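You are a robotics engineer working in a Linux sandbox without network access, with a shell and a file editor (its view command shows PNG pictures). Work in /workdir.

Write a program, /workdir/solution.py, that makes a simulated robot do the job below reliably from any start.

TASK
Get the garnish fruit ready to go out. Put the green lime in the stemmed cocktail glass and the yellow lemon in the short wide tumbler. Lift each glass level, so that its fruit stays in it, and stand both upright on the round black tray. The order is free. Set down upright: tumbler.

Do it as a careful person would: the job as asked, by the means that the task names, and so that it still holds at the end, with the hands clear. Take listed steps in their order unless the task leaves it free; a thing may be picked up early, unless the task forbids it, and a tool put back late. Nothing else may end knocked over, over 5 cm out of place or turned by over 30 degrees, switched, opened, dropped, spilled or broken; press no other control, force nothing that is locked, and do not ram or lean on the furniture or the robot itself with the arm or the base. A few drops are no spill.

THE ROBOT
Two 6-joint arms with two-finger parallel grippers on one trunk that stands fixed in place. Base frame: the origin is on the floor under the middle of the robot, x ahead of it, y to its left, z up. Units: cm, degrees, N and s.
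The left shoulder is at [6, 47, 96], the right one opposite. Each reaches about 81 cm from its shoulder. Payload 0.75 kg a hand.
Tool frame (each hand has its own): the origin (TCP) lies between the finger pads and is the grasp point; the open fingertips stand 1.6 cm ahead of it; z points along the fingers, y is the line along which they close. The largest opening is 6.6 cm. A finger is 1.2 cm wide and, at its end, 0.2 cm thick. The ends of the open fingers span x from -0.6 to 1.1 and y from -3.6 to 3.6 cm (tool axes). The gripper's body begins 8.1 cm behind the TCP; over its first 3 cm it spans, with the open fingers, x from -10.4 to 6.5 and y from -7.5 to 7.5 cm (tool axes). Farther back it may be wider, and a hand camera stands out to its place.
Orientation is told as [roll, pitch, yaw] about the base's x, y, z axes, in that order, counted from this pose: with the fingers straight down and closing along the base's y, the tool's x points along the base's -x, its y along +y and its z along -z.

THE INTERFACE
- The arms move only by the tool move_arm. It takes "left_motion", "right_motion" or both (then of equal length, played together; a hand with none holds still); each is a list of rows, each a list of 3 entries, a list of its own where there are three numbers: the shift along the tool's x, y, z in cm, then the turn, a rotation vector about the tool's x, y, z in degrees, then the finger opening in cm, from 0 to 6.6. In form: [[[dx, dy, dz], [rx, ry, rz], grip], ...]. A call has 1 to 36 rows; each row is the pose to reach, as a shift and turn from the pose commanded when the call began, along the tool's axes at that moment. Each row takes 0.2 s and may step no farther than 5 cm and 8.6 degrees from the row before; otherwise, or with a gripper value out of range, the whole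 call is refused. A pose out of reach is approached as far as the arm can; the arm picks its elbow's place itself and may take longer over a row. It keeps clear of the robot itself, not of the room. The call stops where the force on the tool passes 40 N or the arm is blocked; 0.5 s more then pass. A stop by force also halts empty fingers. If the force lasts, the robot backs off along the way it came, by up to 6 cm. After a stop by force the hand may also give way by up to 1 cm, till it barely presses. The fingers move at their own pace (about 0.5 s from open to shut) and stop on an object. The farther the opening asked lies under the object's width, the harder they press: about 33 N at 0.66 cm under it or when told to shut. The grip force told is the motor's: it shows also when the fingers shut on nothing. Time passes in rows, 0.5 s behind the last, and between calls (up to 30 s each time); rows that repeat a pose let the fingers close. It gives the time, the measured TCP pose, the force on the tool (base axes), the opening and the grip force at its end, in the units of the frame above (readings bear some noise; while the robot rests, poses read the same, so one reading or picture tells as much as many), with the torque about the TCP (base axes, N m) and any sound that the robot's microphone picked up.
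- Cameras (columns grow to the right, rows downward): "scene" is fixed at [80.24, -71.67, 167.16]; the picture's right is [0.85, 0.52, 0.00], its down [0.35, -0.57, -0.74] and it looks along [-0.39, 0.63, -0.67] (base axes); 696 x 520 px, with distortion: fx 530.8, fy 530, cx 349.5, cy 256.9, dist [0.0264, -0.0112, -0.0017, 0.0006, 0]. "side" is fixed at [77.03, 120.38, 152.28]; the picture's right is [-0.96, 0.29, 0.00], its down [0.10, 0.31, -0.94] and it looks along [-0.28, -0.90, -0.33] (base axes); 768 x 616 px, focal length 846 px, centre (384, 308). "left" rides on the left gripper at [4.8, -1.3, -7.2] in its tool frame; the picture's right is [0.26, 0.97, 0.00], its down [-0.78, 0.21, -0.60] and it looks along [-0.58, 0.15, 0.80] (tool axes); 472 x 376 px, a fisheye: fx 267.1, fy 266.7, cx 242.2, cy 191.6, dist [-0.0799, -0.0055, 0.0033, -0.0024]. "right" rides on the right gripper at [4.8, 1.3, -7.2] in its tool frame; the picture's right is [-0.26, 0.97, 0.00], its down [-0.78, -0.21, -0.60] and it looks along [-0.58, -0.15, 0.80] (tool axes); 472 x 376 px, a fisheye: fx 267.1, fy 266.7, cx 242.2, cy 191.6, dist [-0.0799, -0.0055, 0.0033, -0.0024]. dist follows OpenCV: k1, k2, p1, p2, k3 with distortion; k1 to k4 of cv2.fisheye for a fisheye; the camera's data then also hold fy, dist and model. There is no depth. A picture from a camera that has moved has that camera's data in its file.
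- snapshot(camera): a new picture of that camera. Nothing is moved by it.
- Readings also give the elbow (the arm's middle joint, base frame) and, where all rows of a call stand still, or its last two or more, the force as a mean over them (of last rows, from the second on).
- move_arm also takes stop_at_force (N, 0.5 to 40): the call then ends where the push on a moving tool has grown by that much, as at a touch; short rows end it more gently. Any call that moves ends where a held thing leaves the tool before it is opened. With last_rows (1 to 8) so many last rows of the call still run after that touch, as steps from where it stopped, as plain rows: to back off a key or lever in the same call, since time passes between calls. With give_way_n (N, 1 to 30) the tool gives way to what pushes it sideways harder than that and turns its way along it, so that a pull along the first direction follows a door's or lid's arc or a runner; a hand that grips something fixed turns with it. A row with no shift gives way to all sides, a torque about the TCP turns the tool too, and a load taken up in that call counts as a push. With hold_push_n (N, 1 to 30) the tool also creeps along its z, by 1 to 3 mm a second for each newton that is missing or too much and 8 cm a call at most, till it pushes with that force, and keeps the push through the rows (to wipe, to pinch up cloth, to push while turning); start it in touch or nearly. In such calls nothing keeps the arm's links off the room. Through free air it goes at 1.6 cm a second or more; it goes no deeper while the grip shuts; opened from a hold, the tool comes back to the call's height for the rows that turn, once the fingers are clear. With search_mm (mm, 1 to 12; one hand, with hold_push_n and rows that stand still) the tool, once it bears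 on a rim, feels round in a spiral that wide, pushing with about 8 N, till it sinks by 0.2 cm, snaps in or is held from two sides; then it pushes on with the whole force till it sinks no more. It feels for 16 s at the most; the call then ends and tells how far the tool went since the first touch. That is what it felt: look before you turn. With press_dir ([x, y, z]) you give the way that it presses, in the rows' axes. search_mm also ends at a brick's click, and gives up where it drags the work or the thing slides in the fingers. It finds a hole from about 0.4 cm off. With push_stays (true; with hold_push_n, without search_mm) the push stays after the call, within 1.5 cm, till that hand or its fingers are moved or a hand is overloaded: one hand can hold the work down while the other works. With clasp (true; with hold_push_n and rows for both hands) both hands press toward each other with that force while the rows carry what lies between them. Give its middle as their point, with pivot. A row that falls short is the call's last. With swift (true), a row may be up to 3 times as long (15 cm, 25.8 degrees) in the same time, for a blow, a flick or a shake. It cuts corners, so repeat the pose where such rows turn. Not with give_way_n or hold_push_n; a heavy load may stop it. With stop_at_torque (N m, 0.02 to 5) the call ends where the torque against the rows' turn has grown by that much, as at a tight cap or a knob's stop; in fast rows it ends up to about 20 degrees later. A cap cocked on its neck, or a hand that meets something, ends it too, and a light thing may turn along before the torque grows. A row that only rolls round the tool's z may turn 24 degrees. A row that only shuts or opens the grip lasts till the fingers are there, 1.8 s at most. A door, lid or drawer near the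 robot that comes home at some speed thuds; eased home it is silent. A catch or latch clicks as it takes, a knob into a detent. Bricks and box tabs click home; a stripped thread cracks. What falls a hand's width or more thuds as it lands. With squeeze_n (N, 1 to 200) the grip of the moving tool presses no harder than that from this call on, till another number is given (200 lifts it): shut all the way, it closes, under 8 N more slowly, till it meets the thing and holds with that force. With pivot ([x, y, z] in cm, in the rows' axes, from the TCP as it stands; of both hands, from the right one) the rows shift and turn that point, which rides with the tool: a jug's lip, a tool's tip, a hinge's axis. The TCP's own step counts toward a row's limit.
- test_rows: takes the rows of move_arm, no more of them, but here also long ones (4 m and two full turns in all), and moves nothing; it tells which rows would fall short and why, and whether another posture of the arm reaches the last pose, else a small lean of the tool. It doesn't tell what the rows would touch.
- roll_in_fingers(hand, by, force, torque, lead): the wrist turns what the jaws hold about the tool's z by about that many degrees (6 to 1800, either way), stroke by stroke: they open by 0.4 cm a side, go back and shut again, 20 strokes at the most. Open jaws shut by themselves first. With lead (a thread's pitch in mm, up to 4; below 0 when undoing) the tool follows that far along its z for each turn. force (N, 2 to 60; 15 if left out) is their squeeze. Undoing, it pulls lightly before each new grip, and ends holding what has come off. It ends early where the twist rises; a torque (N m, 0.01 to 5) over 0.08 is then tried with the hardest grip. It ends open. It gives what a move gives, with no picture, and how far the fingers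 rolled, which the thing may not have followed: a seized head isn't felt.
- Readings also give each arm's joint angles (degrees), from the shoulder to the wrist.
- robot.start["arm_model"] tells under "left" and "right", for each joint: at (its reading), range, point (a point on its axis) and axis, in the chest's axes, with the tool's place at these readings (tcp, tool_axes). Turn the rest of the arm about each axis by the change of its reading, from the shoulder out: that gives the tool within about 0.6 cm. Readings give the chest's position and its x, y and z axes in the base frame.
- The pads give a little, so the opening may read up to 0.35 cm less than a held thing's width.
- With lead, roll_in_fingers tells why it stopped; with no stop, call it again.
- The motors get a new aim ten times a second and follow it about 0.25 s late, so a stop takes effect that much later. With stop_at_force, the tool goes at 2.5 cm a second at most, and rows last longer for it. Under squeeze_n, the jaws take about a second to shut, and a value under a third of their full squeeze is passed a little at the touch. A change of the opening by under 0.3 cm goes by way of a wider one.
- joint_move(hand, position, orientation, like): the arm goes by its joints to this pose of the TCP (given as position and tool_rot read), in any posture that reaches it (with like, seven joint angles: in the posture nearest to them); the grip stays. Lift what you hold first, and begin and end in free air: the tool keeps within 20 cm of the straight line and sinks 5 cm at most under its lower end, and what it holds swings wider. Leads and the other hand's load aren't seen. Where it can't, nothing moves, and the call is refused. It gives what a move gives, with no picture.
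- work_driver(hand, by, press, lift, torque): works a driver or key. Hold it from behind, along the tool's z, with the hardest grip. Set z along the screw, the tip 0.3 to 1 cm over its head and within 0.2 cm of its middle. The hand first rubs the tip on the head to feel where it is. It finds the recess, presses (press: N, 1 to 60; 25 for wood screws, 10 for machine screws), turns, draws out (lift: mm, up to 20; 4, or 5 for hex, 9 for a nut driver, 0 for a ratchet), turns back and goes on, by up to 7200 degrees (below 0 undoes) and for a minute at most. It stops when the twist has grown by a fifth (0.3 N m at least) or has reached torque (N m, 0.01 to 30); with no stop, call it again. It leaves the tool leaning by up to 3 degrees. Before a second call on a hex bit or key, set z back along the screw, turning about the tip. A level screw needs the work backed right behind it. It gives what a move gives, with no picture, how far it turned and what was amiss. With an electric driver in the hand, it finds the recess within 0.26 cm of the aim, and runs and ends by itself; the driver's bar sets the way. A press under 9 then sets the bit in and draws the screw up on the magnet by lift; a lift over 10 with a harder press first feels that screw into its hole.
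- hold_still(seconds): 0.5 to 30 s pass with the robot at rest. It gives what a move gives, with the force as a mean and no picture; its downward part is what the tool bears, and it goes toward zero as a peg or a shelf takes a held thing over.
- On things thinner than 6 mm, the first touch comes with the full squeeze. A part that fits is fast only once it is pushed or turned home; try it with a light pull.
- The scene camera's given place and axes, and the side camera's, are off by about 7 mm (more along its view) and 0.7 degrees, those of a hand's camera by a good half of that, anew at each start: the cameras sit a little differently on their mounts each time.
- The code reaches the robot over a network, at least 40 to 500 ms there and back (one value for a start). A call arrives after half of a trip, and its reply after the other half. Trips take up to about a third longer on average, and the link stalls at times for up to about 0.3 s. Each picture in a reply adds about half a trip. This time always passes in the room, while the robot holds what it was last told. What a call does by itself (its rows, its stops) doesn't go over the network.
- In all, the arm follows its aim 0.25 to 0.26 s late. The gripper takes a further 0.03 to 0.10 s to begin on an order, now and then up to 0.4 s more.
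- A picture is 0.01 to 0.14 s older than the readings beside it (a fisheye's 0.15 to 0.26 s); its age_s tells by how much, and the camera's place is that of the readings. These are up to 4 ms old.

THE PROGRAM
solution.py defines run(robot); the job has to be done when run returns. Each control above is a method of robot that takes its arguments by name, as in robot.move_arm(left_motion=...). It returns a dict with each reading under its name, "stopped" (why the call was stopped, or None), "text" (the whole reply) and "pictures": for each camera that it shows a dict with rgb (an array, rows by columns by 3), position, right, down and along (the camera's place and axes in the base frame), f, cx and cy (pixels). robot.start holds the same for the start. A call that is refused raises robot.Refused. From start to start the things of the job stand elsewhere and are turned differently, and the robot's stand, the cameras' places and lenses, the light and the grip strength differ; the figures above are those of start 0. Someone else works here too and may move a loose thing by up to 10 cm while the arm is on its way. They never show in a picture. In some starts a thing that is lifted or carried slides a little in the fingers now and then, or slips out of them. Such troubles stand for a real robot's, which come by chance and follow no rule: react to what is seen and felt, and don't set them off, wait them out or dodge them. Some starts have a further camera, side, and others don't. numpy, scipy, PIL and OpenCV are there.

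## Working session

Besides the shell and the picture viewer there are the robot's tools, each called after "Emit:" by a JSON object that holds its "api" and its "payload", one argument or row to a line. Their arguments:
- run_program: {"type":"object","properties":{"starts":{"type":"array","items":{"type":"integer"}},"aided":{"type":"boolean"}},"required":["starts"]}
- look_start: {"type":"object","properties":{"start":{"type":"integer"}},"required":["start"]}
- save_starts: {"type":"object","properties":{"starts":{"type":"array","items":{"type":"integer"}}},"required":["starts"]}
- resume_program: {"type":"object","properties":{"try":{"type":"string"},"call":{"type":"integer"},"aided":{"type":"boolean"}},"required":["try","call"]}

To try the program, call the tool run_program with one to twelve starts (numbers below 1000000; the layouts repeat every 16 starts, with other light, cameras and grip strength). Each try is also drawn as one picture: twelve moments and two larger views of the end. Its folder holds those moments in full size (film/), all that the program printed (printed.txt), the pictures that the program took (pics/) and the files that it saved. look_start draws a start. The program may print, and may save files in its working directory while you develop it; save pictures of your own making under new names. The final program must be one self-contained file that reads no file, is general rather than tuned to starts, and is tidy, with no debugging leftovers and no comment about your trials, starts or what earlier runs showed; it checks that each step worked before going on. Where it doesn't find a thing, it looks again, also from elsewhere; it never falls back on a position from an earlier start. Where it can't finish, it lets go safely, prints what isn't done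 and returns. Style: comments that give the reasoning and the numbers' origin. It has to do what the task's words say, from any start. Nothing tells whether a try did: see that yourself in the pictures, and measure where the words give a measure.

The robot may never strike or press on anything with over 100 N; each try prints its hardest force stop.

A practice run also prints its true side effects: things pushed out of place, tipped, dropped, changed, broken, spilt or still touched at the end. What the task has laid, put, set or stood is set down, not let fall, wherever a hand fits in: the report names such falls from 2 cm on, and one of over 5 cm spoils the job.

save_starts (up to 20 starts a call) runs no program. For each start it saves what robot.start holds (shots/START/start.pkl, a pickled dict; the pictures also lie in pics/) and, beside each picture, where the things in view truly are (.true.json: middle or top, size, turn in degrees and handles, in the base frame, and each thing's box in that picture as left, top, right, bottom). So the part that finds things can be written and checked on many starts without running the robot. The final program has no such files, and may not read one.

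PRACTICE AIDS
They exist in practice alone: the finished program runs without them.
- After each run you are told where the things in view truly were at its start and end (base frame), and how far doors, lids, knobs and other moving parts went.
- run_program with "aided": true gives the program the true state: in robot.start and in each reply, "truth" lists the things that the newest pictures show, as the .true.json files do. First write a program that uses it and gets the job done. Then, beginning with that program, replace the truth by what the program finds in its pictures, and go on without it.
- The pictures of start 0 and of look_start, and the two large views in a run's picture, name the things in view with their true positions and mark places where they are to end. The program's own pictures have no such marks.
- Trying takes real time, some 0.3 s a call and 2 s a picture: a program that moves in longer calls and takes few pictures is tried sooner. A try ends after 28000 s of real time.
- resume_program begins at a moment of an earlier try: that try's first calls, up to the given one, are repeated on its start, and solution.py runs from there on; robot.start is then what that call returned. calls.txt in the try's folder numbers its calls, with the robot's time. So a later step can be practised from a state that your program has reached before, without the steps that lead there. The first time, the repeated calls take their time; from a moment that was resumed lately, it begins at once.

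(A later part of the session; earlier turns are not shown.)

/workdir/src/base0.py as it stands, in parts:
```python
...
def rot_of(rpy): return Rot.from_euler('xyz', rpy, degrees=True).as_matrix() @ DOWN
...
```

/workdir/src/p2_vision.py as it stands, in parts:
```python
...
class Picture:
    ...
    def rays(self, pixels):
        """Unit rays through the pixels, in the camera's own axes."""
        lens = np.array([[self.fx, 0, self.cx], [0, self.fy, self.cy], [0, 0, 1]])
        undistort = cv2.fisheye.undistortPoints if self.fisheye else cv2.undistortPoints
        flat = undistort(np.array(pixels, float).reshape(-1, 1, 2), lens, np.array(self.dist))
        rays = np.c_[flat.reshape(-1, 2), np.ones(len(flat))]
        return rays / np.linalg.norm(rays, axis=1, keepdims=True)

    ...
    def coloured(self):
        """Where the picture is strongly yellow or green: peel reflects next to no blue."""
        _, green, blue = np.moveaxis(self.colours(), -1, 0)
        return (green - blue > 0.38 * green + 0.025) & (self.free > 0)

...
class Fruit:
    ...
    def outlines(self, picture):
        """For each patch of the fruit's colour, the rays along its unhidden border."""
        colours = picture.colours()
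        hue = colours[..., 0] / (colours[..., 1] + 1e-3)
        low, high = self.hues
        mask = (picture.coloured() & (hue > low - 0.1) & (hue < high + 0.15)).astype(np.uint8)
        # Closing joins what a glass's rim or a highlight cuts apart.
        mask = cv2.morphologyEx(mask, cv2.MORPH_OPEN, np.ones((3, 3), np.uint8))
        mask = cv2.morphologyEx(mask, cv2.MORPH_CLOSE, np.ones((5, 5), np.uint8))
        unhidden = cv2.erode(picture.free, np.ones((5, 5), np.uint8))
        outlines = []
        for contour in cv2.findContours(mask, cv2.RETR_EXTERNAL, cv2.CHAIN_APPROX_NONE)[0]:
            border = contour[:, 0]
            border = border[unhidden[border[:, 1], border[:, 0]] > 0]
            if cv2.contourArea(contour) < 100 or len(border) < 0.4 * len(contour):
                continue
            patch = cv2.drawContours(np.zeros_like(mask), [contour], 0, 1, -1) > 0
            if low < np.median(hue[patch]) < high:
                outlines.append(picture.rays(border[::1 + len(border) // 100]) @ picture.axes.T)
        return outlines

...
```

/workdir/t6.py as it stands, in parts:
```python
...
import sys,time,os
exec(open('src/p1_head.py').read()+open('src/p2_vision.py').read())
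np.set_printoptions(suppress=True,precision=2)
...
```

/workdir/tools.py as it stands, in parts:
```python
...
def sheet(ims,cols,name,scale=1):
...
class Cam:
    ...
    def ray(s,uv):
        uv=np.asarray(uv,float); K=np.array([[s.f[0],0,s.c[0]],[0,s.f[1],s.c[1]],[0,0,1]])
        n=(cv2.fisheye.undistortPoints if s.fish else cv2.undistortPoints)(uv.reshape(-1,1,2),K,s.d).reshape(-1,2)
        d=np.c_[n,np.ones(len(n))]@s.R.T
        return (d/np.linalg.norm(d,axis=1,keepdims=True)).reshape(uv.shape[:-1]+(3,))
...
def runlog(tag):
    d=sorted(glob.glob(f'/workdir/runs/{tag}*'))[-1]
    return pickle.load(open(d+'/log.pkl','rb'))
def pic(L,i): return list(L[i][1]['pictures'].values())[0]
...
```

View /workdir/v/m.png

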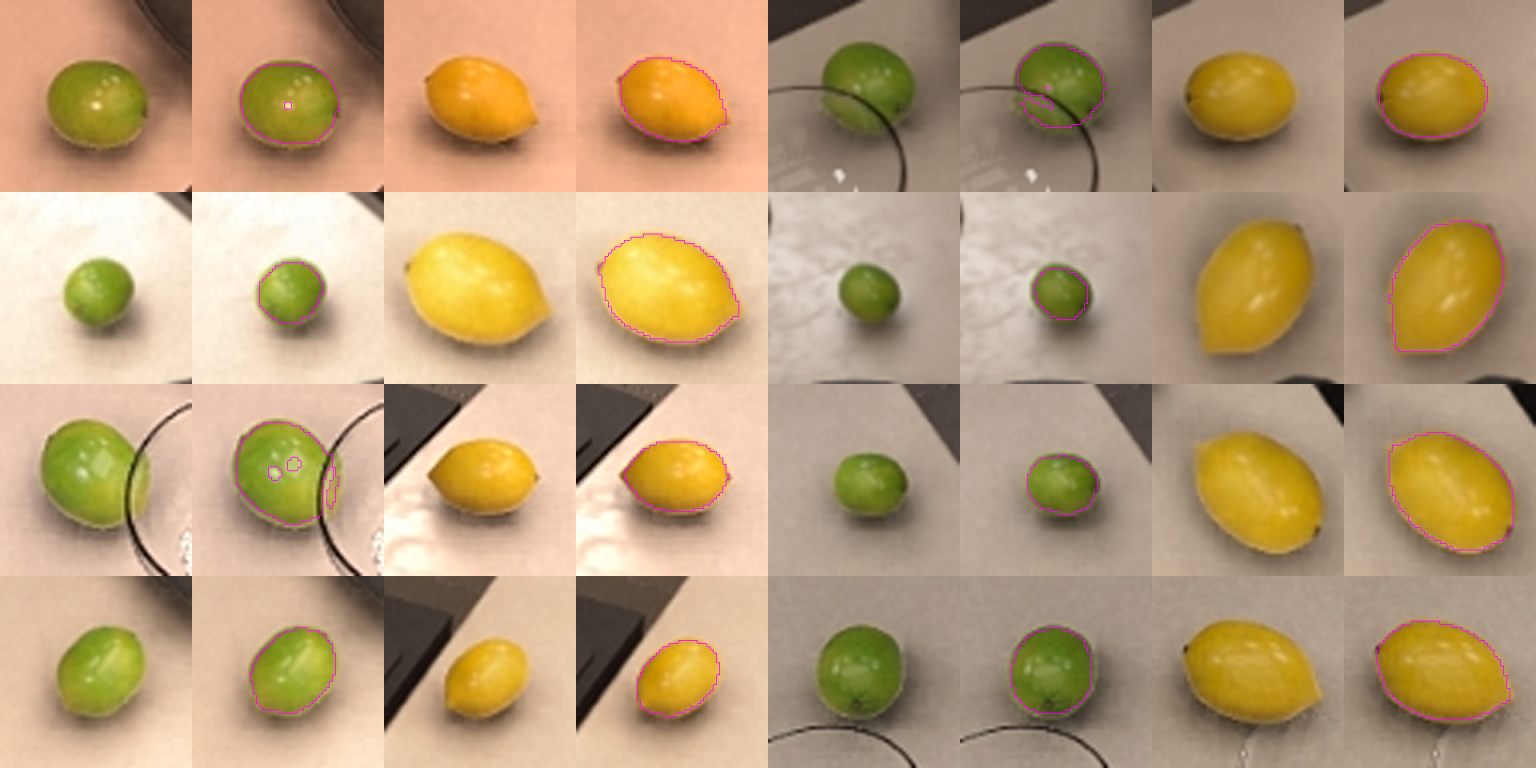

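```bash
cd /workdir && python - <<'E'
import re
s=open('src/p2_vision.py').read()
s=s.replace("(green - blue > 0.38 * green + 0.025)","(green - blue > 0.27 * green + 0.025)")
s=s.replace("""                outlines.append(picture.rays(border[::1 + len(border) // 100]) @ picture.axes.T)
""","""                border = border[::1 + len(border) // 100]
                outward = border - contour.mean(axis=0)  # the edge lies half a pixel farther out
                border = border + 0.5 * outward / np.linalg.norm(outward, axis=1, keepdims=True)
                outlines.append(picture.rays(border) @ picture.axes.T)
""")
open('src/p2_vision.py','w').write(s)
E
python t6.py; cat t4.py; python -c "
from tools import *
for tag in ('002_start3','004_start7','005_start11'):
    L=runlog(tag); print(tag,[(i,t if t!='snap' else list(r['pictures'])[0][0:2].upper()) for i,(t,r) in enumerate(L) if 'down' not in t])
"
```

```text
  0  0.2  0.5 c0.42 | -0.2 -0.4 0.70/0.26 |  0.3  0.1 0.43/0.29 |  0.1 -0.5  0.4  13 0.024 h0.82 b0.37 |  0.3 -1.2  0.5 -10 0.056 h1.11 b0.29 0.6s
  1 -0.5 -1.2 c0.45 | -0.4 -0.3 0.60/0.21 |  0.4  0.0 0.57/0.38 | -0.8 -0.1  0.2  -1 0.043 h0.82 b0.44 | -0.3  0.4  0.5   3 0.035 h1.11 b0.37 0.6s
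  2  1.6 -0.1 c0.34 | -1.1  0.4 0.69/0.38 | -1.0  0.0 0.34/0.22 | -0.8  0.4  0.1  10 0.028 h0.82 b0.46 | -0.5 -0.7  0.2  -8 0.033 h1.13 b0.25 0.8s
  3  0.7  0.6 c0.48 | -0.6 -0.5 0.67/0.26 |  0.5  0.1 0.29/0.17 | -0.8 -0.4  0.2 -15 0.019 h0.75 b0.48 |  0.4 -0.1 -0.1   1 0.020 h1.22 b0.17 0.6s
  4 -0.2  1.6 c0.39 | -0.2 -0.2 0.61/0.25 | -0.1 -0.2 0.44/0.14 |  0.1  0.2 -0.0   1 0.027 h0.82 b0.34 |  0.5 -0.3  0.5 -10 0.040 h1.09 b0.38 0.7s
  5 -0.6  0.9 c0.41 |  0.0 -0.6 0.67/0.28 | -0.2  0.4 0.44/0.28 |  0.1 -0.7  0.1   3 0.021 h0.77 b0.38 | -0.0 -0.3  0.4  -4 0.072 h1.14 b0.26 0.6s
  6  1.3  2.3 c0.47 | -0.1 -0.1 0.57/0.37 | -0.2  0.0 0.55/0.47 | -0.0  0.2 -0.2 -25 0.044 h0.81 b0.40 | -0.3 -0.1  0.6  -1 0.048 h1.12 b0.35 0.6s
  7  1.2 -1.7 c0.46 | -0.3  0.5 0.68/0.20 | -0.4 -0.3 0.41/0.28 | -0.1  0.7  0.4  -4 0.037 h0.86 b0.36 |  0.5 -0.8  0.3   8 0.030 0.095 h1.14 b0.24 0.6s
  8  0.8 -0.6 c0.38 | -0.6  0.3 0.67/0.26 | -0.4  1.0 0.41/0.29 | -0.4  0.1  0.4   8 0.051 h0.83 b0.43 | -0.0  0.5  0.2  15 0.023 h1.17 b0.20 0.6s
  9  1.2 -0.1 c0.41 |  0.0  0.5 0.68/0.20 |  0.3  2.4 0.40/0.21 | -0.3  0.5  0.2 -10 0.017 h0.75 b0.42 |  0.4  2.2  0.4  -4 0.054 h1.15 b0.20 0.6s
 10  0.2  0.9 c0.46 |  0.2 -0.4 0.64/0.25 |  0.0  0.3 0.73/0.22 | -0.1  0.3  0.1  10 0.028 h0.80 b0.35 |  0.1  0.9  0.6   4 0.032 h1.11 b0.34 0.7s
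 11 -1.5 -0.3 c0.40 |  0.2  0.1 0.74/0.28 |  0.0 -0.3 0.64/0.20 |  0.4  0.4  0.5 -16 0.042 h0.81 b0.32 |  0.6 -0.3  0.2  -4 0.023 h1.05 b0.34 0.7s
 12  0.6 -1.9 c0.41 |  0.0  0.2 0.70/0.22 | -0.2  0.2 0.38/0.30 |  0.2  0.1  0.4  -3 0.043 h0.82 b0.37 |  0.5 -0.8  0.5  -1 0.036 0.078 h1.15 b0.28 0.7s
 13 -0.5  0.4 c0.47 | -0.3 -0.3 0.63/0.19 | -0.1  0.3 0.39/0.36 |  0.2 -0.1  0.1  -3 0.019 h0.83 b0.32 |  0.4 -0.1 -0.2  -5 0.030 h1.18 b0.20 0.6s
 14 -1.0  0.4 c0.39 |  0.0 -0.3 0.68/0.24 | -10.6 40.7 0.32/0.36 | -0.0 -0.3  0.3 -10 0.025 h0.75 b0.36 |  0.3 -0.4  0.7 -11 0.041 h1.11 b0.33 0.6s
 15 -0.1 -0.0 c0.39 |  0.3  0.1 0.69/0.36 |  0.2 -0.4 0.42/0.24 |  0.0  0.2  0.1 -10 0.025 h0.76 b0.36 |  0.7 -0.0  0.5  -2 0.047 h1.11 b0.30 0.6s
from tools import *
import sys,time,os; sys.path.insert(0,'src'); from vis0 import *; from base0 import rot_of
np.set_printoptions(suppress=True,precision=1,linewidth=160,floatmode='fixed',sign=' ')
SH={'tumbler':TUMBLER,'cocktail glass':COUPE,'round tray':Shape([(17.4,2.3,1,120)],[])}
BT=Shape([(1.45,.25,2,16)],[])
ims=[];OUT=[]
for st in (4,11,13):
    L=runlog(f'005_start{st}'); s=start(st); M={}
    for c in ('left','right'):
        v=View(s['pictures'][c]); P=np.array(s[c+'_position']);R=rot_of(s[c+'_tool_rot'])
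        e=R.T@(v.eye-P); A=R.T@v.axes
        M[c]=climb(lambda X,b:FINGERS.score(v,e+X,A,b),[.4]*3,[5,4,3,2,2,1,1,1,.7,.7])[0]-[0,0,.09]
    last=None
    for i,(tag,r) in enumerate(L):
        if tag!='snap': last=r; lt=tag; continue
        c=list(r['pictures'])[0]
        v=View(r['pictures'][c]); P=np.array(last[c+'_position']);R=rot_of(last[c+'_tool_rot']); v.eye=v.eye+R@M[c]
        v.mask=finger_mask(v,P,R,last[c+'_width'])
        T=[(SH.get(t['name'],BT),np.array([*t['centre'][:2],90])) for t in r['truth'] if t['name'] in SH or 'button' in t['name']]
        def pose(X):
            D=Rot.from_rotvec(X[:,3:],degrees=True).as_matrix(); return P+X[:,:3]+D@(v.eye-P),D@v.axes
        sd=np.array([.5,.5,.5,3,3,3])
        def sc(X,b):
            e,A=pose(X)
            return sum(sh.score(v,e-o,A,b)*(.3 if sh is BT else 1) for sh,o in T)-.01*((X/sd)**2).sum(1)
        def refine(x):
            for reach in (6,5,4,3,3,2,2,1.5,1.5):
                e,A=pose(x+np.r_[np.zeros((1,6)),np.diag(sd*.05)]); H=np.eye(6); g=-x/sd
                for sh,o in T:
                    off,w,n=pulls(sh,v,e[0]-o,A[0],reach); u,vv=sh.strokes(v,e-o,A)[:2]
                    J=((u[1:]-u[0])*n[:,0]+(vv[1:]-vv[0])*n[:,1])/.05; w=w/10/reach**2
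                    H+=(J*w)@J.T; g=g+J@(w*off*1.3)
                x=x+sd*np.linalg.solve(H,g)
            return x,sc(x[None],1)[0]
        X=np.random.default_rng(0).standard_normal((3000,6))*sd*[.3,.3,.3,1,1,1]; S=sc(X,4)
        x,S=max((refine(x) for x in X[np.argsort(-S)[:8]]),key=lambda a:a[1])
        print(st,lt[0],lt[-1],x[:3],x[3:],'tool',R.T@x[:3],R.T@x[3:],'%.1f'%S,*np.delete(last[c+'_joint angles'],2).round().astype(int))
        OUT.append((st,c,P,R,last[c+'_joint angles'],x,S))
        im=(v.rgb*(.6+.4*v.mask[...,None])).astype(np.uint8); e,A=pose(x[None])
        for sh,o in T: draw(im,sh,v,e[0]-o,A[0],1)
        ims.append(im)
pickle.dump(OUT,open('err.pkl','wb'))
sheet(ims[0:9]+ims[20:26]+ims[37:42],5,'v/a.png',.72)
002_start3 [(0, 'left:far'), (1, 'left:mid'), (2, 'left:near'), (3, 'LE'), (4, 'left:over'), (5, 'left:roll'), (6, 'side'), (7, 'left:roll'), (8, 'left:roll'), (9, 'side'), (10, 'right:far'), (11, 'right:mid'), (12, 'right:near'), (13, 'RI'), (14, 'right:over'), (15, 'right:roll'), (16, 'side'), (17, 'right:roll'), (18, 'right:roll'), (19, 'side')]
004_start7 [(0, 'right:A'), (1, 'right:wait'), (2, 'right:[0, 0, 0.3]'), (3, 'right:[0, 0, 0.3]'), (4, 'right:[0, 0, 0.3]'), (5, 'right:[0, 0, -0.3]'), (6, 'right:[0, 0, -0.3]'), (7, 'right:[0, 0, -0.3]'), (8, 'right:[0, 0, -0.3]'), (9, 'right:[0, 0.3, 0]'), (10, 'right:[0, 0.3, 0]'), (11, 'right:[0, 0.3, 0]'), (12, 'right:[0, -0.3, 0]'), (13, 'right:[0, -0.3, 0]'), (14, 'right:[0, -0.3, 0]'), (15, 'right:[0, 0, 8]'), (16, 'right:[0, 0, 2]'), (17, 'right:[0, 0, -10]'), (18, 'right:high'), (19, 'right:pre'), (20, 'right:pre'), (21, 'right:at'), (22, 'right:shut'), (23, 'right:up'), (24, 'right:over'), (25, 'right:align'), (27, 'right:open'), (28, 'right:up'), (29, 'right:back'), (30, 'right:low'),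 (31, 'RI'), (32, 'SI'), (33, 'right:near'), (34, 'RI'), (35, 'right:at'), (36, 'right:fix'), (37, 'RI'), (38, 'SI'), (39, 'right:shut'), (40, 'RI'), (41, 'right:lift'), (42, 'RI'), (43, 'SI'), (44, 'right:carry'), (45, 'RI'), (46, 'SI'), (54, 'right:open'), (55, 'RI'), (56, 'SI'), (57, 'right:out'), (58, 'right:up'), (59, 'right:home'), (60, 'left:over glass'), (61, 'left:wait'), (62, 'left:pre'), (63, 'LE'), (64, 'left:in'), (65, 'left:fix'), (66, 'LE'), (67, 'left:shut'), (68, 'LE'), (69, 'SI'), (70, 'left:lift'), (71, 'left:lift'), (72, 'LE'), (73, 'SI'), (74, 'left:carry'), (75, 'LE'), (76, 'SI'), (78, 'left:open'), (79, 'LE'), (80, 'SI'), (81, 'left:up'), (82, 'left:home'), (83, 'SC')]
005_start11 [(0, 'left:a'), (1, 'LE'), (2, 'left:b'), (3, 'LE'), (4, 'left:c'), (5, 'LE'), (6, 'left:d'), (7, 'LE'), (8, 'left:e'), (9, 'LE'), (10, 'left:f'), (11, 'LE'), (12, 'left:g'), (13, 'LE'), (14, 'left:h'), (15, 'LE'), (16, 'left:i'), (17, 'LE'), (18, 'left:f'), (19, 'left:home'), (20, 'right:a'), (21, 'RI'), (22, 'right:b'), (23, 'RI'), (24, 'right:c'), (25, 'RI'), (26, 'right:d'), (27, 'RI'), (28, 'right:e'), (29, 'RI'), (30, 'right:f'), (31, 'RI'), (32, 'right:g'), (33, 'RI'), (34, 'right:h'), (35, 'RI'), (36, 'right:g'), (37, 'right:home')]
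```

```bash
cd /workdir && cut -c1-125 runs/004_start7/log.txt; python -c "
from tools import *
L=runlog('004_start7'); print(L[77][1]['text'][-900:]); print(L[77][1].keys())"
```

```text
0 r A [ 52.7 -38.2 113.7] e [-0.3 -0.1 -0.3] F [-15.  -3. -10.] w 6.6 0.0 
1 r wait [ 52.8 -38.1 113.8] e [-0.2 -0.1 -0.2] F [-15.  -3. -10.] w 6.6 0.1 
2 r [0, 0, 0.3] [ 52.9 -38.1 114.1] e [-0.1 -0.1 -0.2] F [-18.  -4. -12.] w 6.6 0.0 
3 r [0, 0, 0.3] [ 52.9 -38.  114.4] e [-0.1 -0.  -0.2] F [-16.  -4. -13.] w 6.6 0.0 
4 r [0, 0, 0.3] [ 52.9 -38.1 114.7] e [-0.1 -0.1 -0.2] F [-18.  -3. -13.] w 6.6 0.1 
5 r [0, 0, -0.3] [ 53.  -38.  114.7] e [-0.  -0.   0.1] F [-1. -0.  4.] w 6.6 0.0 
6 r [0, 0, -0.3] [ 53.1 -38.  114.4] e [ 0.1 -0.   0.1] F [7. 2. 8.] w 6.6 0.0 
7 r [0, 0, -0.3] [ 53.1 -38.  113.9] e [ 0.1 -0.  -0.1] F [10.  2.  9.] w 6.6 0.0 
8 r [0, 0, -0.3] [ 53.2 -38.  113.6] e [ 0.2  0.  -0.1] F [10.  3.  9.] w 6.6 0.2 
9 r [0, 0.3, 0] [ 53.2 -37.8 113.5] e [ 0.1 -0.1 -0.2] F [5. 0. 5.] w 6.6 0.1 
10 r [0, 0.3, 0] [ 53.1 -37.5 113.5] e [ 0.1 -0.1 -0.2] F [-0. -1.  1.] w 6.6 0.0 
11 r [0, 0.3, 0] [ 53.  -37.2 113.5] e [ 0.  -0.1 -0.2] F [-4. -1. -2.] w 6.6 0.0 
12 r [0, -0.3, 0] [ 53.1 -37.3 113.5] e [ 0.1  0.1 -0.2] F [2. 1. 4.] w 6.6 0.1 
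13 r [0, -0.3, 0] [ 53.1 -37.6 113.5] e [ 0.1  0.1 -0.2] F [7. 2. 7.] w 6.6 0.1 
14 r [0, -0.3, 0] [ 53.2 -37.9 113.5] e [ 0.2  0.1 -0.2] F [8. 3. 7.] w 6.6 0.0 
15 r [0, 0, 8] [ 53.  -38.  121.6] e [ 0.   0.  -0.1] F [-20.  -4. -19.] w 6.6 0.1 
16 r [0, 0, 2] [ 53. -38. 124.] e [0.  0.  0.3] F [-6.  1. -3.] w 6.6 0.1 
17 r [0, 0, -10] [ 53.5 -37.9 112.6] e [ 0.5  0.1 -1.1] F [19.  5. 11.] w 6.6 0.0 
18 r high [ 38.  -31.  111.7] e [ 0.7  0.1 -0.6] F [15.  6.  8.] w 6.6 0.0 
19 r pre [ 37.4 -31.2 100.2] e [ 0.1 -0.  -0.1] F [7. 4. 5.] w 6.6 0.0 
20 r pre [ 37.4 -31.2 100.2] e [ 0.1 -0.  -0.1] F [6. 4. 4.] w 6.6 0.2 
21 r at [ 37.5 -31.1  93.6] e [0.2 0.  0.5] F [2. 1. 7.] w 6.6 0.1 
22 r shut [ 37.4 -31.1  93.4] e [ 0.1 -0.   0.3] F [-4. -1.  2.] w 4.46 12.7 
23 r up [ 37.5 -31.  107.9] e [ 0.2  0.1 -1.2] F [-2. -1. -9.] w 4.46 12.3 
24 r over [ 54.1 -28.  108.6] e [-0.2 -0.  -0.3] F [-16.  -5.  -7.] w 4.46 12.4 
25 r align [ 54.2 -28.3 108.4] e [ 0.2  0.2 -0.6] F [11.  4.  6.] w 4.46 12.1 
26 r down [ 54.1 -28.4 102.9] e [ 0.1  0.1 -0. ] F [6. 4. 8.] w 4.46 12.4 
27 r open [ 54.1 -28.4 102.9] e [0.1 0.1 0. ] F [4. 1. 3.] w 5.35 0.1 
28 r up [ 54.  -28.5 110. ] e [-0.   0.  -0.9] F [-12.  -4. -10.] w 5.35 0.0 
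29 r back [ 43.5 -32.5 108.6] e [ 0.4  0.1 -0.4] F [12.  3.  6.] w 4.03 0.1  ([55.1, -28.3, 101.8], 27) ([54.3, -28.2, 97.0],
30 r low [ 45.1 -31.8  98.5] e [0.1 0.1 0.5] F [2. 0. 7.] w 4.03 0.0  ([55.1, -28.3, 101.8], 27) ([54.3, -28.2, 97.0], 0)
[ 21.1  -8.8   0.  140.6  -1.3 -17.9   0.9]
33 r near [ 49.3 -30.2  95.3] e [-0.3 -0.1 -0.2] F [-11.  -5.   3.] w 4.03 0.1  ([55.1, -28.3, 101.8], 27) ([54.3, -28.2, 97.
35 r at [ 54.  -28.4  94.9] e [-0.3 -0.2 -0.1] F [-13.  -5.   2.] w 4.03 0.1  ([55.1, -28.3, 101.8], 27) ([54.3, -28.2, 97.0]
36 r fix [ 54.4 -28.2  95. ] e [-0.2 -0.2 -0.1] F [-13.  -6.   0.] w 4.03 0.1  ([55.1, -28.3, 101.8], 27) ([54.3, -28.2, 97.0
[ 21.2  12.1   0.  121.9  -0.3 -19.7   0.1]
39 r shut [ 54.4 -28.2  95. ] e [-0.2 -0.1 -0.1] F [-9. -5.  3.] w 0.72 19.4  ([55.3, -28.6, 101.8], 19) ([54.5, -28.8, 97.0]
41 r lift [ 54.4 -28.2  97.2] e [-0.2 -0.1 -2.4] F [ -0.  -0. -14.] w 0.7 20.1  ([55.4, -28.5, 104.0], 18) ([54.5, -28.8, 99.
44 r carry [51.  -0.5 98.6] e [-0.  -0.5 -1. ] F [-17. -10.   1.] w 0.7 20.1  ([52.0, -0.5, 105.3], 20) ([51.4, -1.0, 100.5],
[ 45.9  28.1   0.   86.7  26.5   0.3 -27.2]
47 r down [51.  -0.  97.3] e [ 0.  -0.  -0.3] F [1. 1. 4.] w 0.7 20.3  ([52.1, -0.1, 104.0], 20) ([51.5, -0.6, 99.2], 1)
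48 r down [51.  -0.  96.7] e [ 0.  -0.  -0.4] F [3. 3. 4.] w 0.7 20.7  ([52.0, 0.1, 103.5], 20) ([51.4, -0.5, 98.7], 1)
49 r down [51.  -0.  96.3] e [-0.  -0.  -0.4] F [3. 3. 4.] w 0.7 20.6  ([51.9, 0.1, 103.0], 20) ([51.3, -0.4, 98.2], 1)
50 r down [51.  -0.1 95.8] e [-0.  -0.1 -0.4] F [1. 4. 4.] w 0.7 19.4  ([51.9, 0.1, 102.6], 20) ([51.3, -0.4, 97.7], 1)
51 r down [51.1 -0.  95.5] e [ 0.1 -0.  -0.1] F [4. 2. 5.] w 0.7 19.8  ([52.0, 0.2, 102.3], 20) ([51.3, -0.3, 97.5], 1)
52 r down [51.1  0.1 95.5] e [0.1 0.1 0.3] F [1. 4. 7.] w 0.72 19.7  ([52.0, 0.4, 102.3], 19) ([51.4, -0.2, 97.5], 0)
53 r down [51.2  0.1 95.5] e [0.1 0.1 0.8] F [2. 3. 9.] w 0.72 20.0  ([52.1, 0.4, 102.3], 19) ([51.4, -0.2, 97.5], 0)
54 r open [51.  -0.  94.6] e [ 0. -0.  0.] F [2. 4. 6.] w 4.03 0.1  ([52.1, 0.4, 102.3], 19) ([51.4, -0.2, 97.5], 0)
57 r out [44.4 -7.3 95.5] e [ 0.3 -0.1 -1.6] F [12. 11. -4.] w 4.03 0.1  ([50.6, -1.9, 102.3], 19) ([50.0, -2.4, 97.5], 0)
58 r up [ 42.2  -9.4 107.1] e [ 0.2 -0.  -2. ] F [ -1.  -1. -10.] w 4.03 0.0  ([50.6, -1.9, 102.3], 19) ([50.0, -2.4, 97.5], 
59 r home [ 29.8 -46.9 115.9] e [-0.2  0.1 -0.1] F [-10.  -0. -13.] w 6.6 0.1  ([50.6, -1.9, 102.3], 19) ([50.0, -2.4, 97.5],
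[  0.3 -20.1   0.   91.3   0.  108.6   0.2]
60 l over glass [ 57.5  37.5 106.7] e [-0.4  0.2 -0.3] F [-17.   3.  -6.] w 2.54 0.0  ([57.9, 37.3, 94.6], 0)
61 l wait [ 57.7  37.4 106.8] e [-0.2  0.2 -0.2] F [-15.   3.  -6.] w 2.54 0.0  ([57.9, 37.3, 94.6], 0)
62 l pre [ 58.6  40.9 103.9] e [-0.  -0.2  0.5] F [4. 0. 7.] w 2.54 0.1  ([57.9, 37.3, 94.6], 0)
64 l in [58.5 40.9 98.8] e [-0.1 -0.1  0.4] F [ 3. -0.  7.] w 2.54 0.1  ([57.9, 37.3, 94.6], 0)
65 l fix [58.7 41.  98.3] e [ 0.  -0.1  0.3] F [ 4. -1.  6.] w 2.54 0.0  ([57.9, 37.3, 94.6], 0)
67 l shut [58.7 41.  98.3] e [ 0.  -0.1  0.3] F [ 4. -1.  7.] w 0.5 20.0  ([58.0, 37.5, 94.7], 3)
70 l lift [58.4 41.1 99. ] e [-0.3 -0.  -1.1] F [-14.   1. -10.] w 0.48 19.9  ([57.9, 37.5, 95.3], 3)
71 l lift [ 58.6  41.1 101. ] e [-0.1  0.  -1.6] F [-11.   1. -11.] w 0.43 20.2  ([58.0, 37.7, 96.0], 3)
74 l carry [ 46.7  14.8 101.8] e [ 0.   0.5 -0.7] F [-15.  13.  -9.] w 0.48 19.7  ([44.5, 12.6, 96.6], 8)
77 l down [47.4 14.8 99.4] e [0.7 0.6 2.9] F [-0.  2. -3.] w 0.41 20.6 stopped in row 15 (left hand): the force on the tool c
78 l open [47.2 14.9 99.4] e [-0.1  0.1 -0. ] F [-8.  5. -4.] w 2.02 0.1  ([44.5, 12.3, 94.6], 0)
81 l up [ 47.4  14.7 106.4] e [ 0.  -0.1 -1. ] F [-5.  4. -9.] w 2.02 0.1  ([44.5, 12.3, 94.6], 0)
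82 l home [ 30.3  47.  115.6] e [ 0.3 -0.  -0.4] F [ 4. -1. -5.] w 6.58 0.0  ([44.5, 12.3, 94.6], 0)
me_s: 107.9
left_position: [47.36, 14.83, 99.44]
left_tool_rot: [-1.7, -25.7, -41.9]
left_wrist_force: [-0.4, 2.0, -2.7]
left_torque: [-0.32, -0.32, -0.01]
left_width: 0.41
left_finger_force: 20.6
left_joint angles: [36.3, 16.7, 0.0, 84.0, 5.2, 53.9, -8.2]
left_elbow: [17.59, 38.49, 123.0]
right_position: [29.85, -47.03, 116.13]
right_tool_rot: [-0.1, -0.4, -0.1]
right_wrist_force: [-1.4, -0.7, -2.0]
right_torque: [0.09, 0.08, 0.08]
right_width: 6.6
right_finger_force: 0.0
right_joint angles: [0.0, -19.9, 0.0, 90.7, -0.1, 108.9, 0.1]
right_elbow: [1.39, -47.0, 126.2]
left joints allow a turn about the tool's z of: [160.0, -180.0]
chest position: [-0.01, 0.01, 96.01]
chest axes: [[1.0, 0.0, 0.0], [0.0, 1.0, 0.0], [0.0, 0.0, 1.0]]
stopped in row 15 (left hand): the force on the tool changed by as much as was asked; the commanded pose now lies on the row's line, as far along as the tool got
dict_keys(['stopped', 'text', 'time_s', 'left_position', 'left_tool_rot', 'left_wrist_force', 'left_torque', 'left_width', 'left_finger_force', 'left_joint angles', 'left_elbow', 'right_position', 'right_tool_rot', 'right_wrist_force', 'right_torque', 'right_width', 'right_finger_force', 'right_joint angles', 'right_elbow', "left joints allow a turn about the tool's z of", 'chest position', 'chest axes', 'stopped in row 15 (left hand)', 'truth', 'pictures'])
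```

```bash
cd /workdir && python -c "
from tools import *
L=runlog('003_start4'); ims=[]; lt=''
for i,(t,r) in enumerate(L):
    if t!='snap': lt=t; continue
    c=list(r['pictures'])[0]
    if c in('left','right'):
        im=np.ascontiguousarray(r['pictures'][c]['rgb']).copy(); cv2.putText(im,f'{i} {lt}',(5,20),0,.7,(0,255,255),2); ims.append(im)
print(len(ims)); sheet(ims[4:9]+ims[13:],4,'v/a.png',.8)
"
```

```text
30
```

View /workdir/v/a.png

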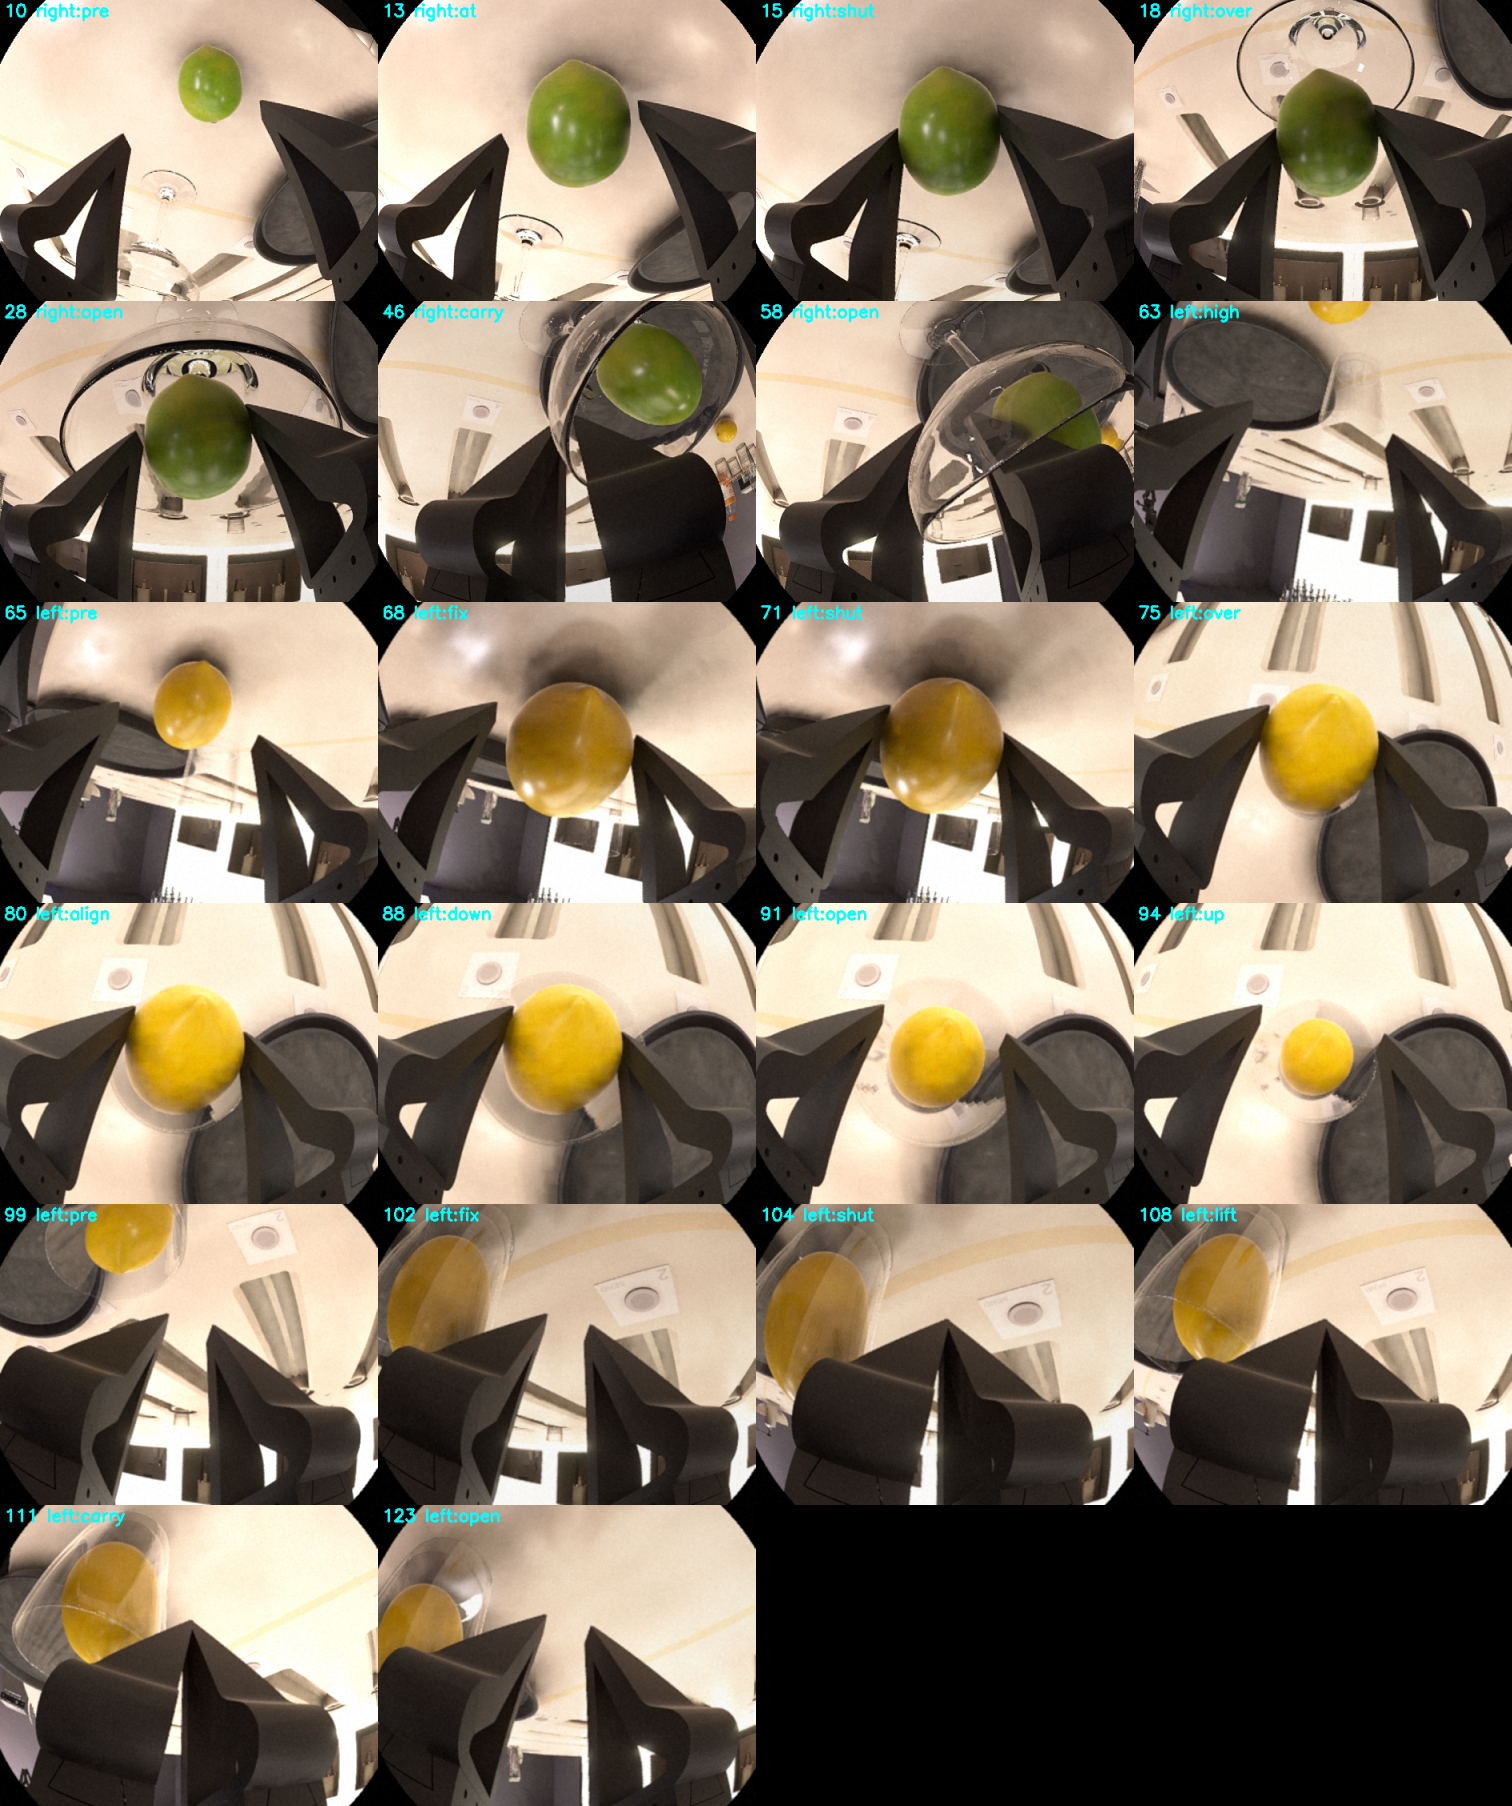

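```bash
cd /workdir && tail -38 runs/003_start4/log.txt | cut -c1-160; tail -5 src/e2.py; python - <<'E'
from tools import *
import sys; sys.path.insert(0,'src'); from base0 import rot_of
L=runlog('003_start4'); r=L[74][1]; p=pic(L,75); c=Cam(p); R=rot_of(r['left_tool_rot']); P=np.array(r['left_position'])
np.set_printoptions(precision=2,suppress=True)
for uv in [(240,5),(240,50),(240,100),(130,60),(350,60),(380,110),(240,270),(220,370)]: print(uv,R.T@c.ray(np.array(uv,float)))
E
```

```text
70 l shut [39.4 27.7 93.5] e [-0.1  0.2 -0.1] F [-7.  2. -0.] w 5.14 13.3  ([40.1, 26.3, 92.9], 2) ([52.9, 18.2, 94.6], 0)
72 l up [ 39.7  27.6 109.1] e [ 0.2  0.  -1.5] F [ 2.  0. -9.] w 5.14 13.6  ([40.6, 26.6, 108.2], 4) ([52.9, 18.2, 94.6], 0)
73 l turn [ 39.5  27.7 110.3] e [-0.   0.2 -0.2] F [-12.   7. -11.] w 5.03 14.5  ([38.8, 27.6, 109.1], 43) ([52.9, 18.2, 94.6], 0)
74 l over [ 52.9  18.4 108.9] e [ 0.   0.2 -0.1] F [ 2. -1.  5.] w 5.03 14.9  ([53.5, 19.0, 106.9], 87) ([52.9, 18.2, 94.6], 0)
77 l align [ 52.3  17.5 108.9] e [ 0.   0.1 -0.1] F [-1.  3.  0.] w 5.03 14.7  ([53.0, 18.2, 107.0], 87) ([52.9, 18.2, 94.6], 0)
78 l down [ 52.4  17.6 105. ] e [0.1 0.2 0. ] F [ 2. -1.  4.] w 5.03 15.2  ([53.0, 18.2, 103.1], 87) ([52.9, 18.2, 94.6], 0)
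79 l align [ 52.4  17.6 102. ] e [ 0.2  0.2 -0. ] F [ 1. -1.  5.] w 5.03 15.1  ([53.0, 18.3, 100.1], 87) ([52.9, 18.2, 94.6], 0)
81 l down [ 52.3  17.6 101.4] e [ 0.1  0.2 -0.1] F [-2.  2.  4.] w 5.03 14.4  ([53.0, 18.3, 99.6], 87) ([52.9, 18.2, 94.6], 0)
82 l down [ 52.3  17.6 101. ] e [0.1 0.2 0. ] F [ 2. -1.  5.] w 5.03 15.0  ([53.0, 18.3, 99.2], 87) ([52.9, 18.2, 94.6], 0)
83 l down [ 52.3  17.6 100.5] e [0.1 0.2 0. ] F [ 2. -1.  5.] w 5.03 15.0  ([53.0, 18.3, 98.7], 87) ([52.9, 18.2, 94.6], 0)
84 l down [ 52.3  17.6 100.1] e [0.1 0.2 0.1] F [ 1. -1.  6.] w 5.03 14.8  ([53.0, 18.3, 98.3], 87) ([52.9, 18.2, 94.6], 0)
85 l down [52.3 17.6 99.9] e [0.1 0.2 0.4] F [ 3. -2.  8.] w 5.03 14.8  ([53.0, 18.2, 98.1], 88) ([53.0, 18.2, 94.6], 1)
86 l down [52.4 17.4 99.9] e [ 0.2 -0.   0.9] F [ 3. -5. 12.] w 5.03 15.3  ([53.1, 18.0, 98.0], 88) ([53.0, 18.1, 94.7], 2)
87 l down [52.4 17.3 99.8] e [ 0.2 -0.1  1.3] F [ 3. -4. 14.] w 5.01 14.4  ([53.2, 18.0, 98.0], 89) ([53.0, 18.1, 94.7], 2)
90 l open [ 52.5  17.4 100.1] e [0.3 0.  1.6] F [-1. -1.  1.] w 5.71 0.1  ([53.4, 17.9, 95.4], 87) ([53.1, 18.1, 94.6], 0)
93 l up [ 52.4  17.4 104.3] e [ 0.2  0.  -2.2] F [ 1. -0. -9.] w 5.71 0.1  ([53.4, 17.9, 95.4], 87) ([53.1, 18.1, 94.6], 0)
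95 l turn [ 48.   17.4 110.4] e [ 0.8  0.  -1.1] F [-9.  7. -5.] w 5.71 0.2  ([53.4, 17.9, 95.4], 87) ([53.1, 18.1, 94.6], 0)
96 l over glass [ 54.7  17.1 105. ] e [ 1.6 -1.  -2.2] F [ 21. -13.   8.] w 1.96 0.1  ([53.4, 17.9, 95.4], 87) ([53.1, 18.1, 94.6], 0)
97 l wait [ 54.7  17.1 105. ] e [ 1.6 -1.  -2.2] F [13. -7.  2.] w 1.96 0.0  ([53.4, 17.9, 95.4], 87) ([53.1, 18.1, 94.6], 0)
98 l pre [ 57.3  20.2 103.9] e [ 2.2 -1.1  0.5] F [ 1. -2.  6.] w 1.96 0.1  ([53.4, 17.9, 95.4], 87) ([53.1, 18.1, 94.6], 0)
100 l in [ 58.2  20.6 100.1] e [ 3.1 -0.7  1.7] F [ 8. -3. 14.] w 1.92 0.0  ([53.3, 17.7, 95.4], 88) ([53.1, 18.1, 94.6], 0)
101 l fix [55.8 22.3 97. ] e [3.9 0.3 0.3] F [11. -2.  8.] w 1.89 0.1  ([51.5, 17.4, 95.4], 86) ([51.1, 17.3, 94.6], 0)
103 l shut [55.4 22.1 96.5] e [ 3.5  0.1 -0.2] F [ 7. -2.  3.] w 0.0 26.0  ([51.6, 17.4, 95.4], 86) ([51.1, 17.3, 94.6], 0)
106 l lift [55.1 22.2 96.8] e [ 3.1  0.1 -1.9] F [-2.  2. -7.] w 0.0 25.8  ([51.6, 17.4, 95.4], 86) ([51.1, 17.3, 94.6], 0)
107 l lift [54.7 21.9 99. ] e [ 2.8 -0.2 -2.2] F [ 0.  1. -8.] w 0.0 26.2  ([51.6, 17.4, 95.4], 86) ([51.1, 17.3, 94.6], 0)
110 l carry [42.  10.3 99.3] e [ 1.7  2.7 -1.9] F [15. -6. 11.] w 0.0 25.8  ([39.1, 7.6, 95.4], 85) ([38.6, 7.6, 94.6], 0)
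113 l down [42.  10.2 99.2] e [ 1.7  2.7 -1.4] F [11. -2. 15.] w 0.0 25.9  ([39.1, 7.6, 95.4], 85) ([38.6, 7.6, 94.6], 0)
114 l down [42.  10.2 99.2] e [ 1.7  2.7 -0.9] F [ 8. -1. 17.] w 0.0 25.9  ([39.1, 7.6, 95.4], 85) ([38.6, 7.6, 94.6], 0)
115 l down [42.1 10.2 99.2] e [ 1.8  2.6 -0.5] F [ 7.  1. 20.] w 0.0 25.7  ([39.1, 7.6, 95.4], 85) ([38.6, 7.6, 94.6], 0)
116 l down [42.3 10.2 99. ] e [ 1.9  2.6 -0.2] F [ 9. -2. 21.] w 0.0 25.7  ([39.1, 7.6, 95.4], 85) ([38.6, 7.6, 94.6], 0)
117 l down [42.4 10.2 98.9] e [2.  2.6 0.2] F [ 8.  2. 24.] w 0.0 25.9  ([39.1, 7.6, 95.4], 85) ([38.6, 7.6, 94.6], 0)
118 l down [41.8 10.1 96.6] e [ 1.5  2.5 -1.6] F [4. 0. 9.] w 0.0 26.4  ([37.7, 6.7, 95.4], 85) ([37.3, 6.7, 94.6], 0)
119 l down [41.9 10.1 96.4] e [ 1.6  2.6 -1.3] F [ 3.  2. 11.] w 0.0 25.3  ([37.7, 6.7, 95.4], 85) ([37.3, 6.7, 94.6], 0)
120 l down [42.  10.2 96.1] e [ 1.7  2.7 -1.1] F [ 4.  0. 12.] w 0.0 25.3  ([37.7, 6.7, 95.4], 85) ([37.3, 6.7, 94.6], 0)
121 l down [42.2 10.2 95.5] e [ 1.8  2.6 -1.2] F [ 3.  2. 12.] w 0.0 26.2  ([37.6, 6.6, 95.4], 85) ([37.1, 6.6, 94.6], 0)
122 l open [42.4 10.4 95.5] e [ 2.   2.8 -1.1] F [ 4. -2.  3.] w 1.98 0.0  ([36.4, 5.9, 95.4], 87) ([36.2, 6.3, 94.6], 0)
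125 l up [ 40.6   9.6 100.3] e [ 0.3  2.  -4.4] F [ 0.  0. -8.] w 1.99 0.1  ([36.0, 5.9, 95.4], 87) ([35.9, 6.4, 94.6], 0)
126 l home [ 35.9  49.4 114.7] e [ 5.9  2.4 -1.3] F [-3. -1. -8.] w 6.57 0.0  ([35.3, 5.7, 95.4], 86) ([35.0, 6.1, 94.6], 0)
    a.go(grip=a.w+.7,hold=3,tag='open'); snap(robot,'left','side')
    a.go(a.cp+[0,0,8],step=1.5,tag='up'); snap(robot,'left')
    a.go(a.cp+[-5,0,5],tool_axes(az+sg*90,0),tag='turn')
    carry(robot,a,'tumbler',3.8,99.2,3,1,0.8)
    a.go([30,47,116],tool_axes(0,0),grip=6.6,tag='home'); snap(robot,'scene','side')
(240, 5) [ 0.09 -0.03  1.  ]
(240, 50) [-0.09  0.02  1.  ]
(240, 100) [-0.28  0.07  0.96]
(130, 60) [-0.19 -0.37  0.91]
(350, 60) [0.01 0.4  0.92]
(380, 110) [-0.11  0.55  0.83]
(240, 270) [-0.78  0.2   0.59]
(220, 370) [-0.96  0.17  0.23]
```

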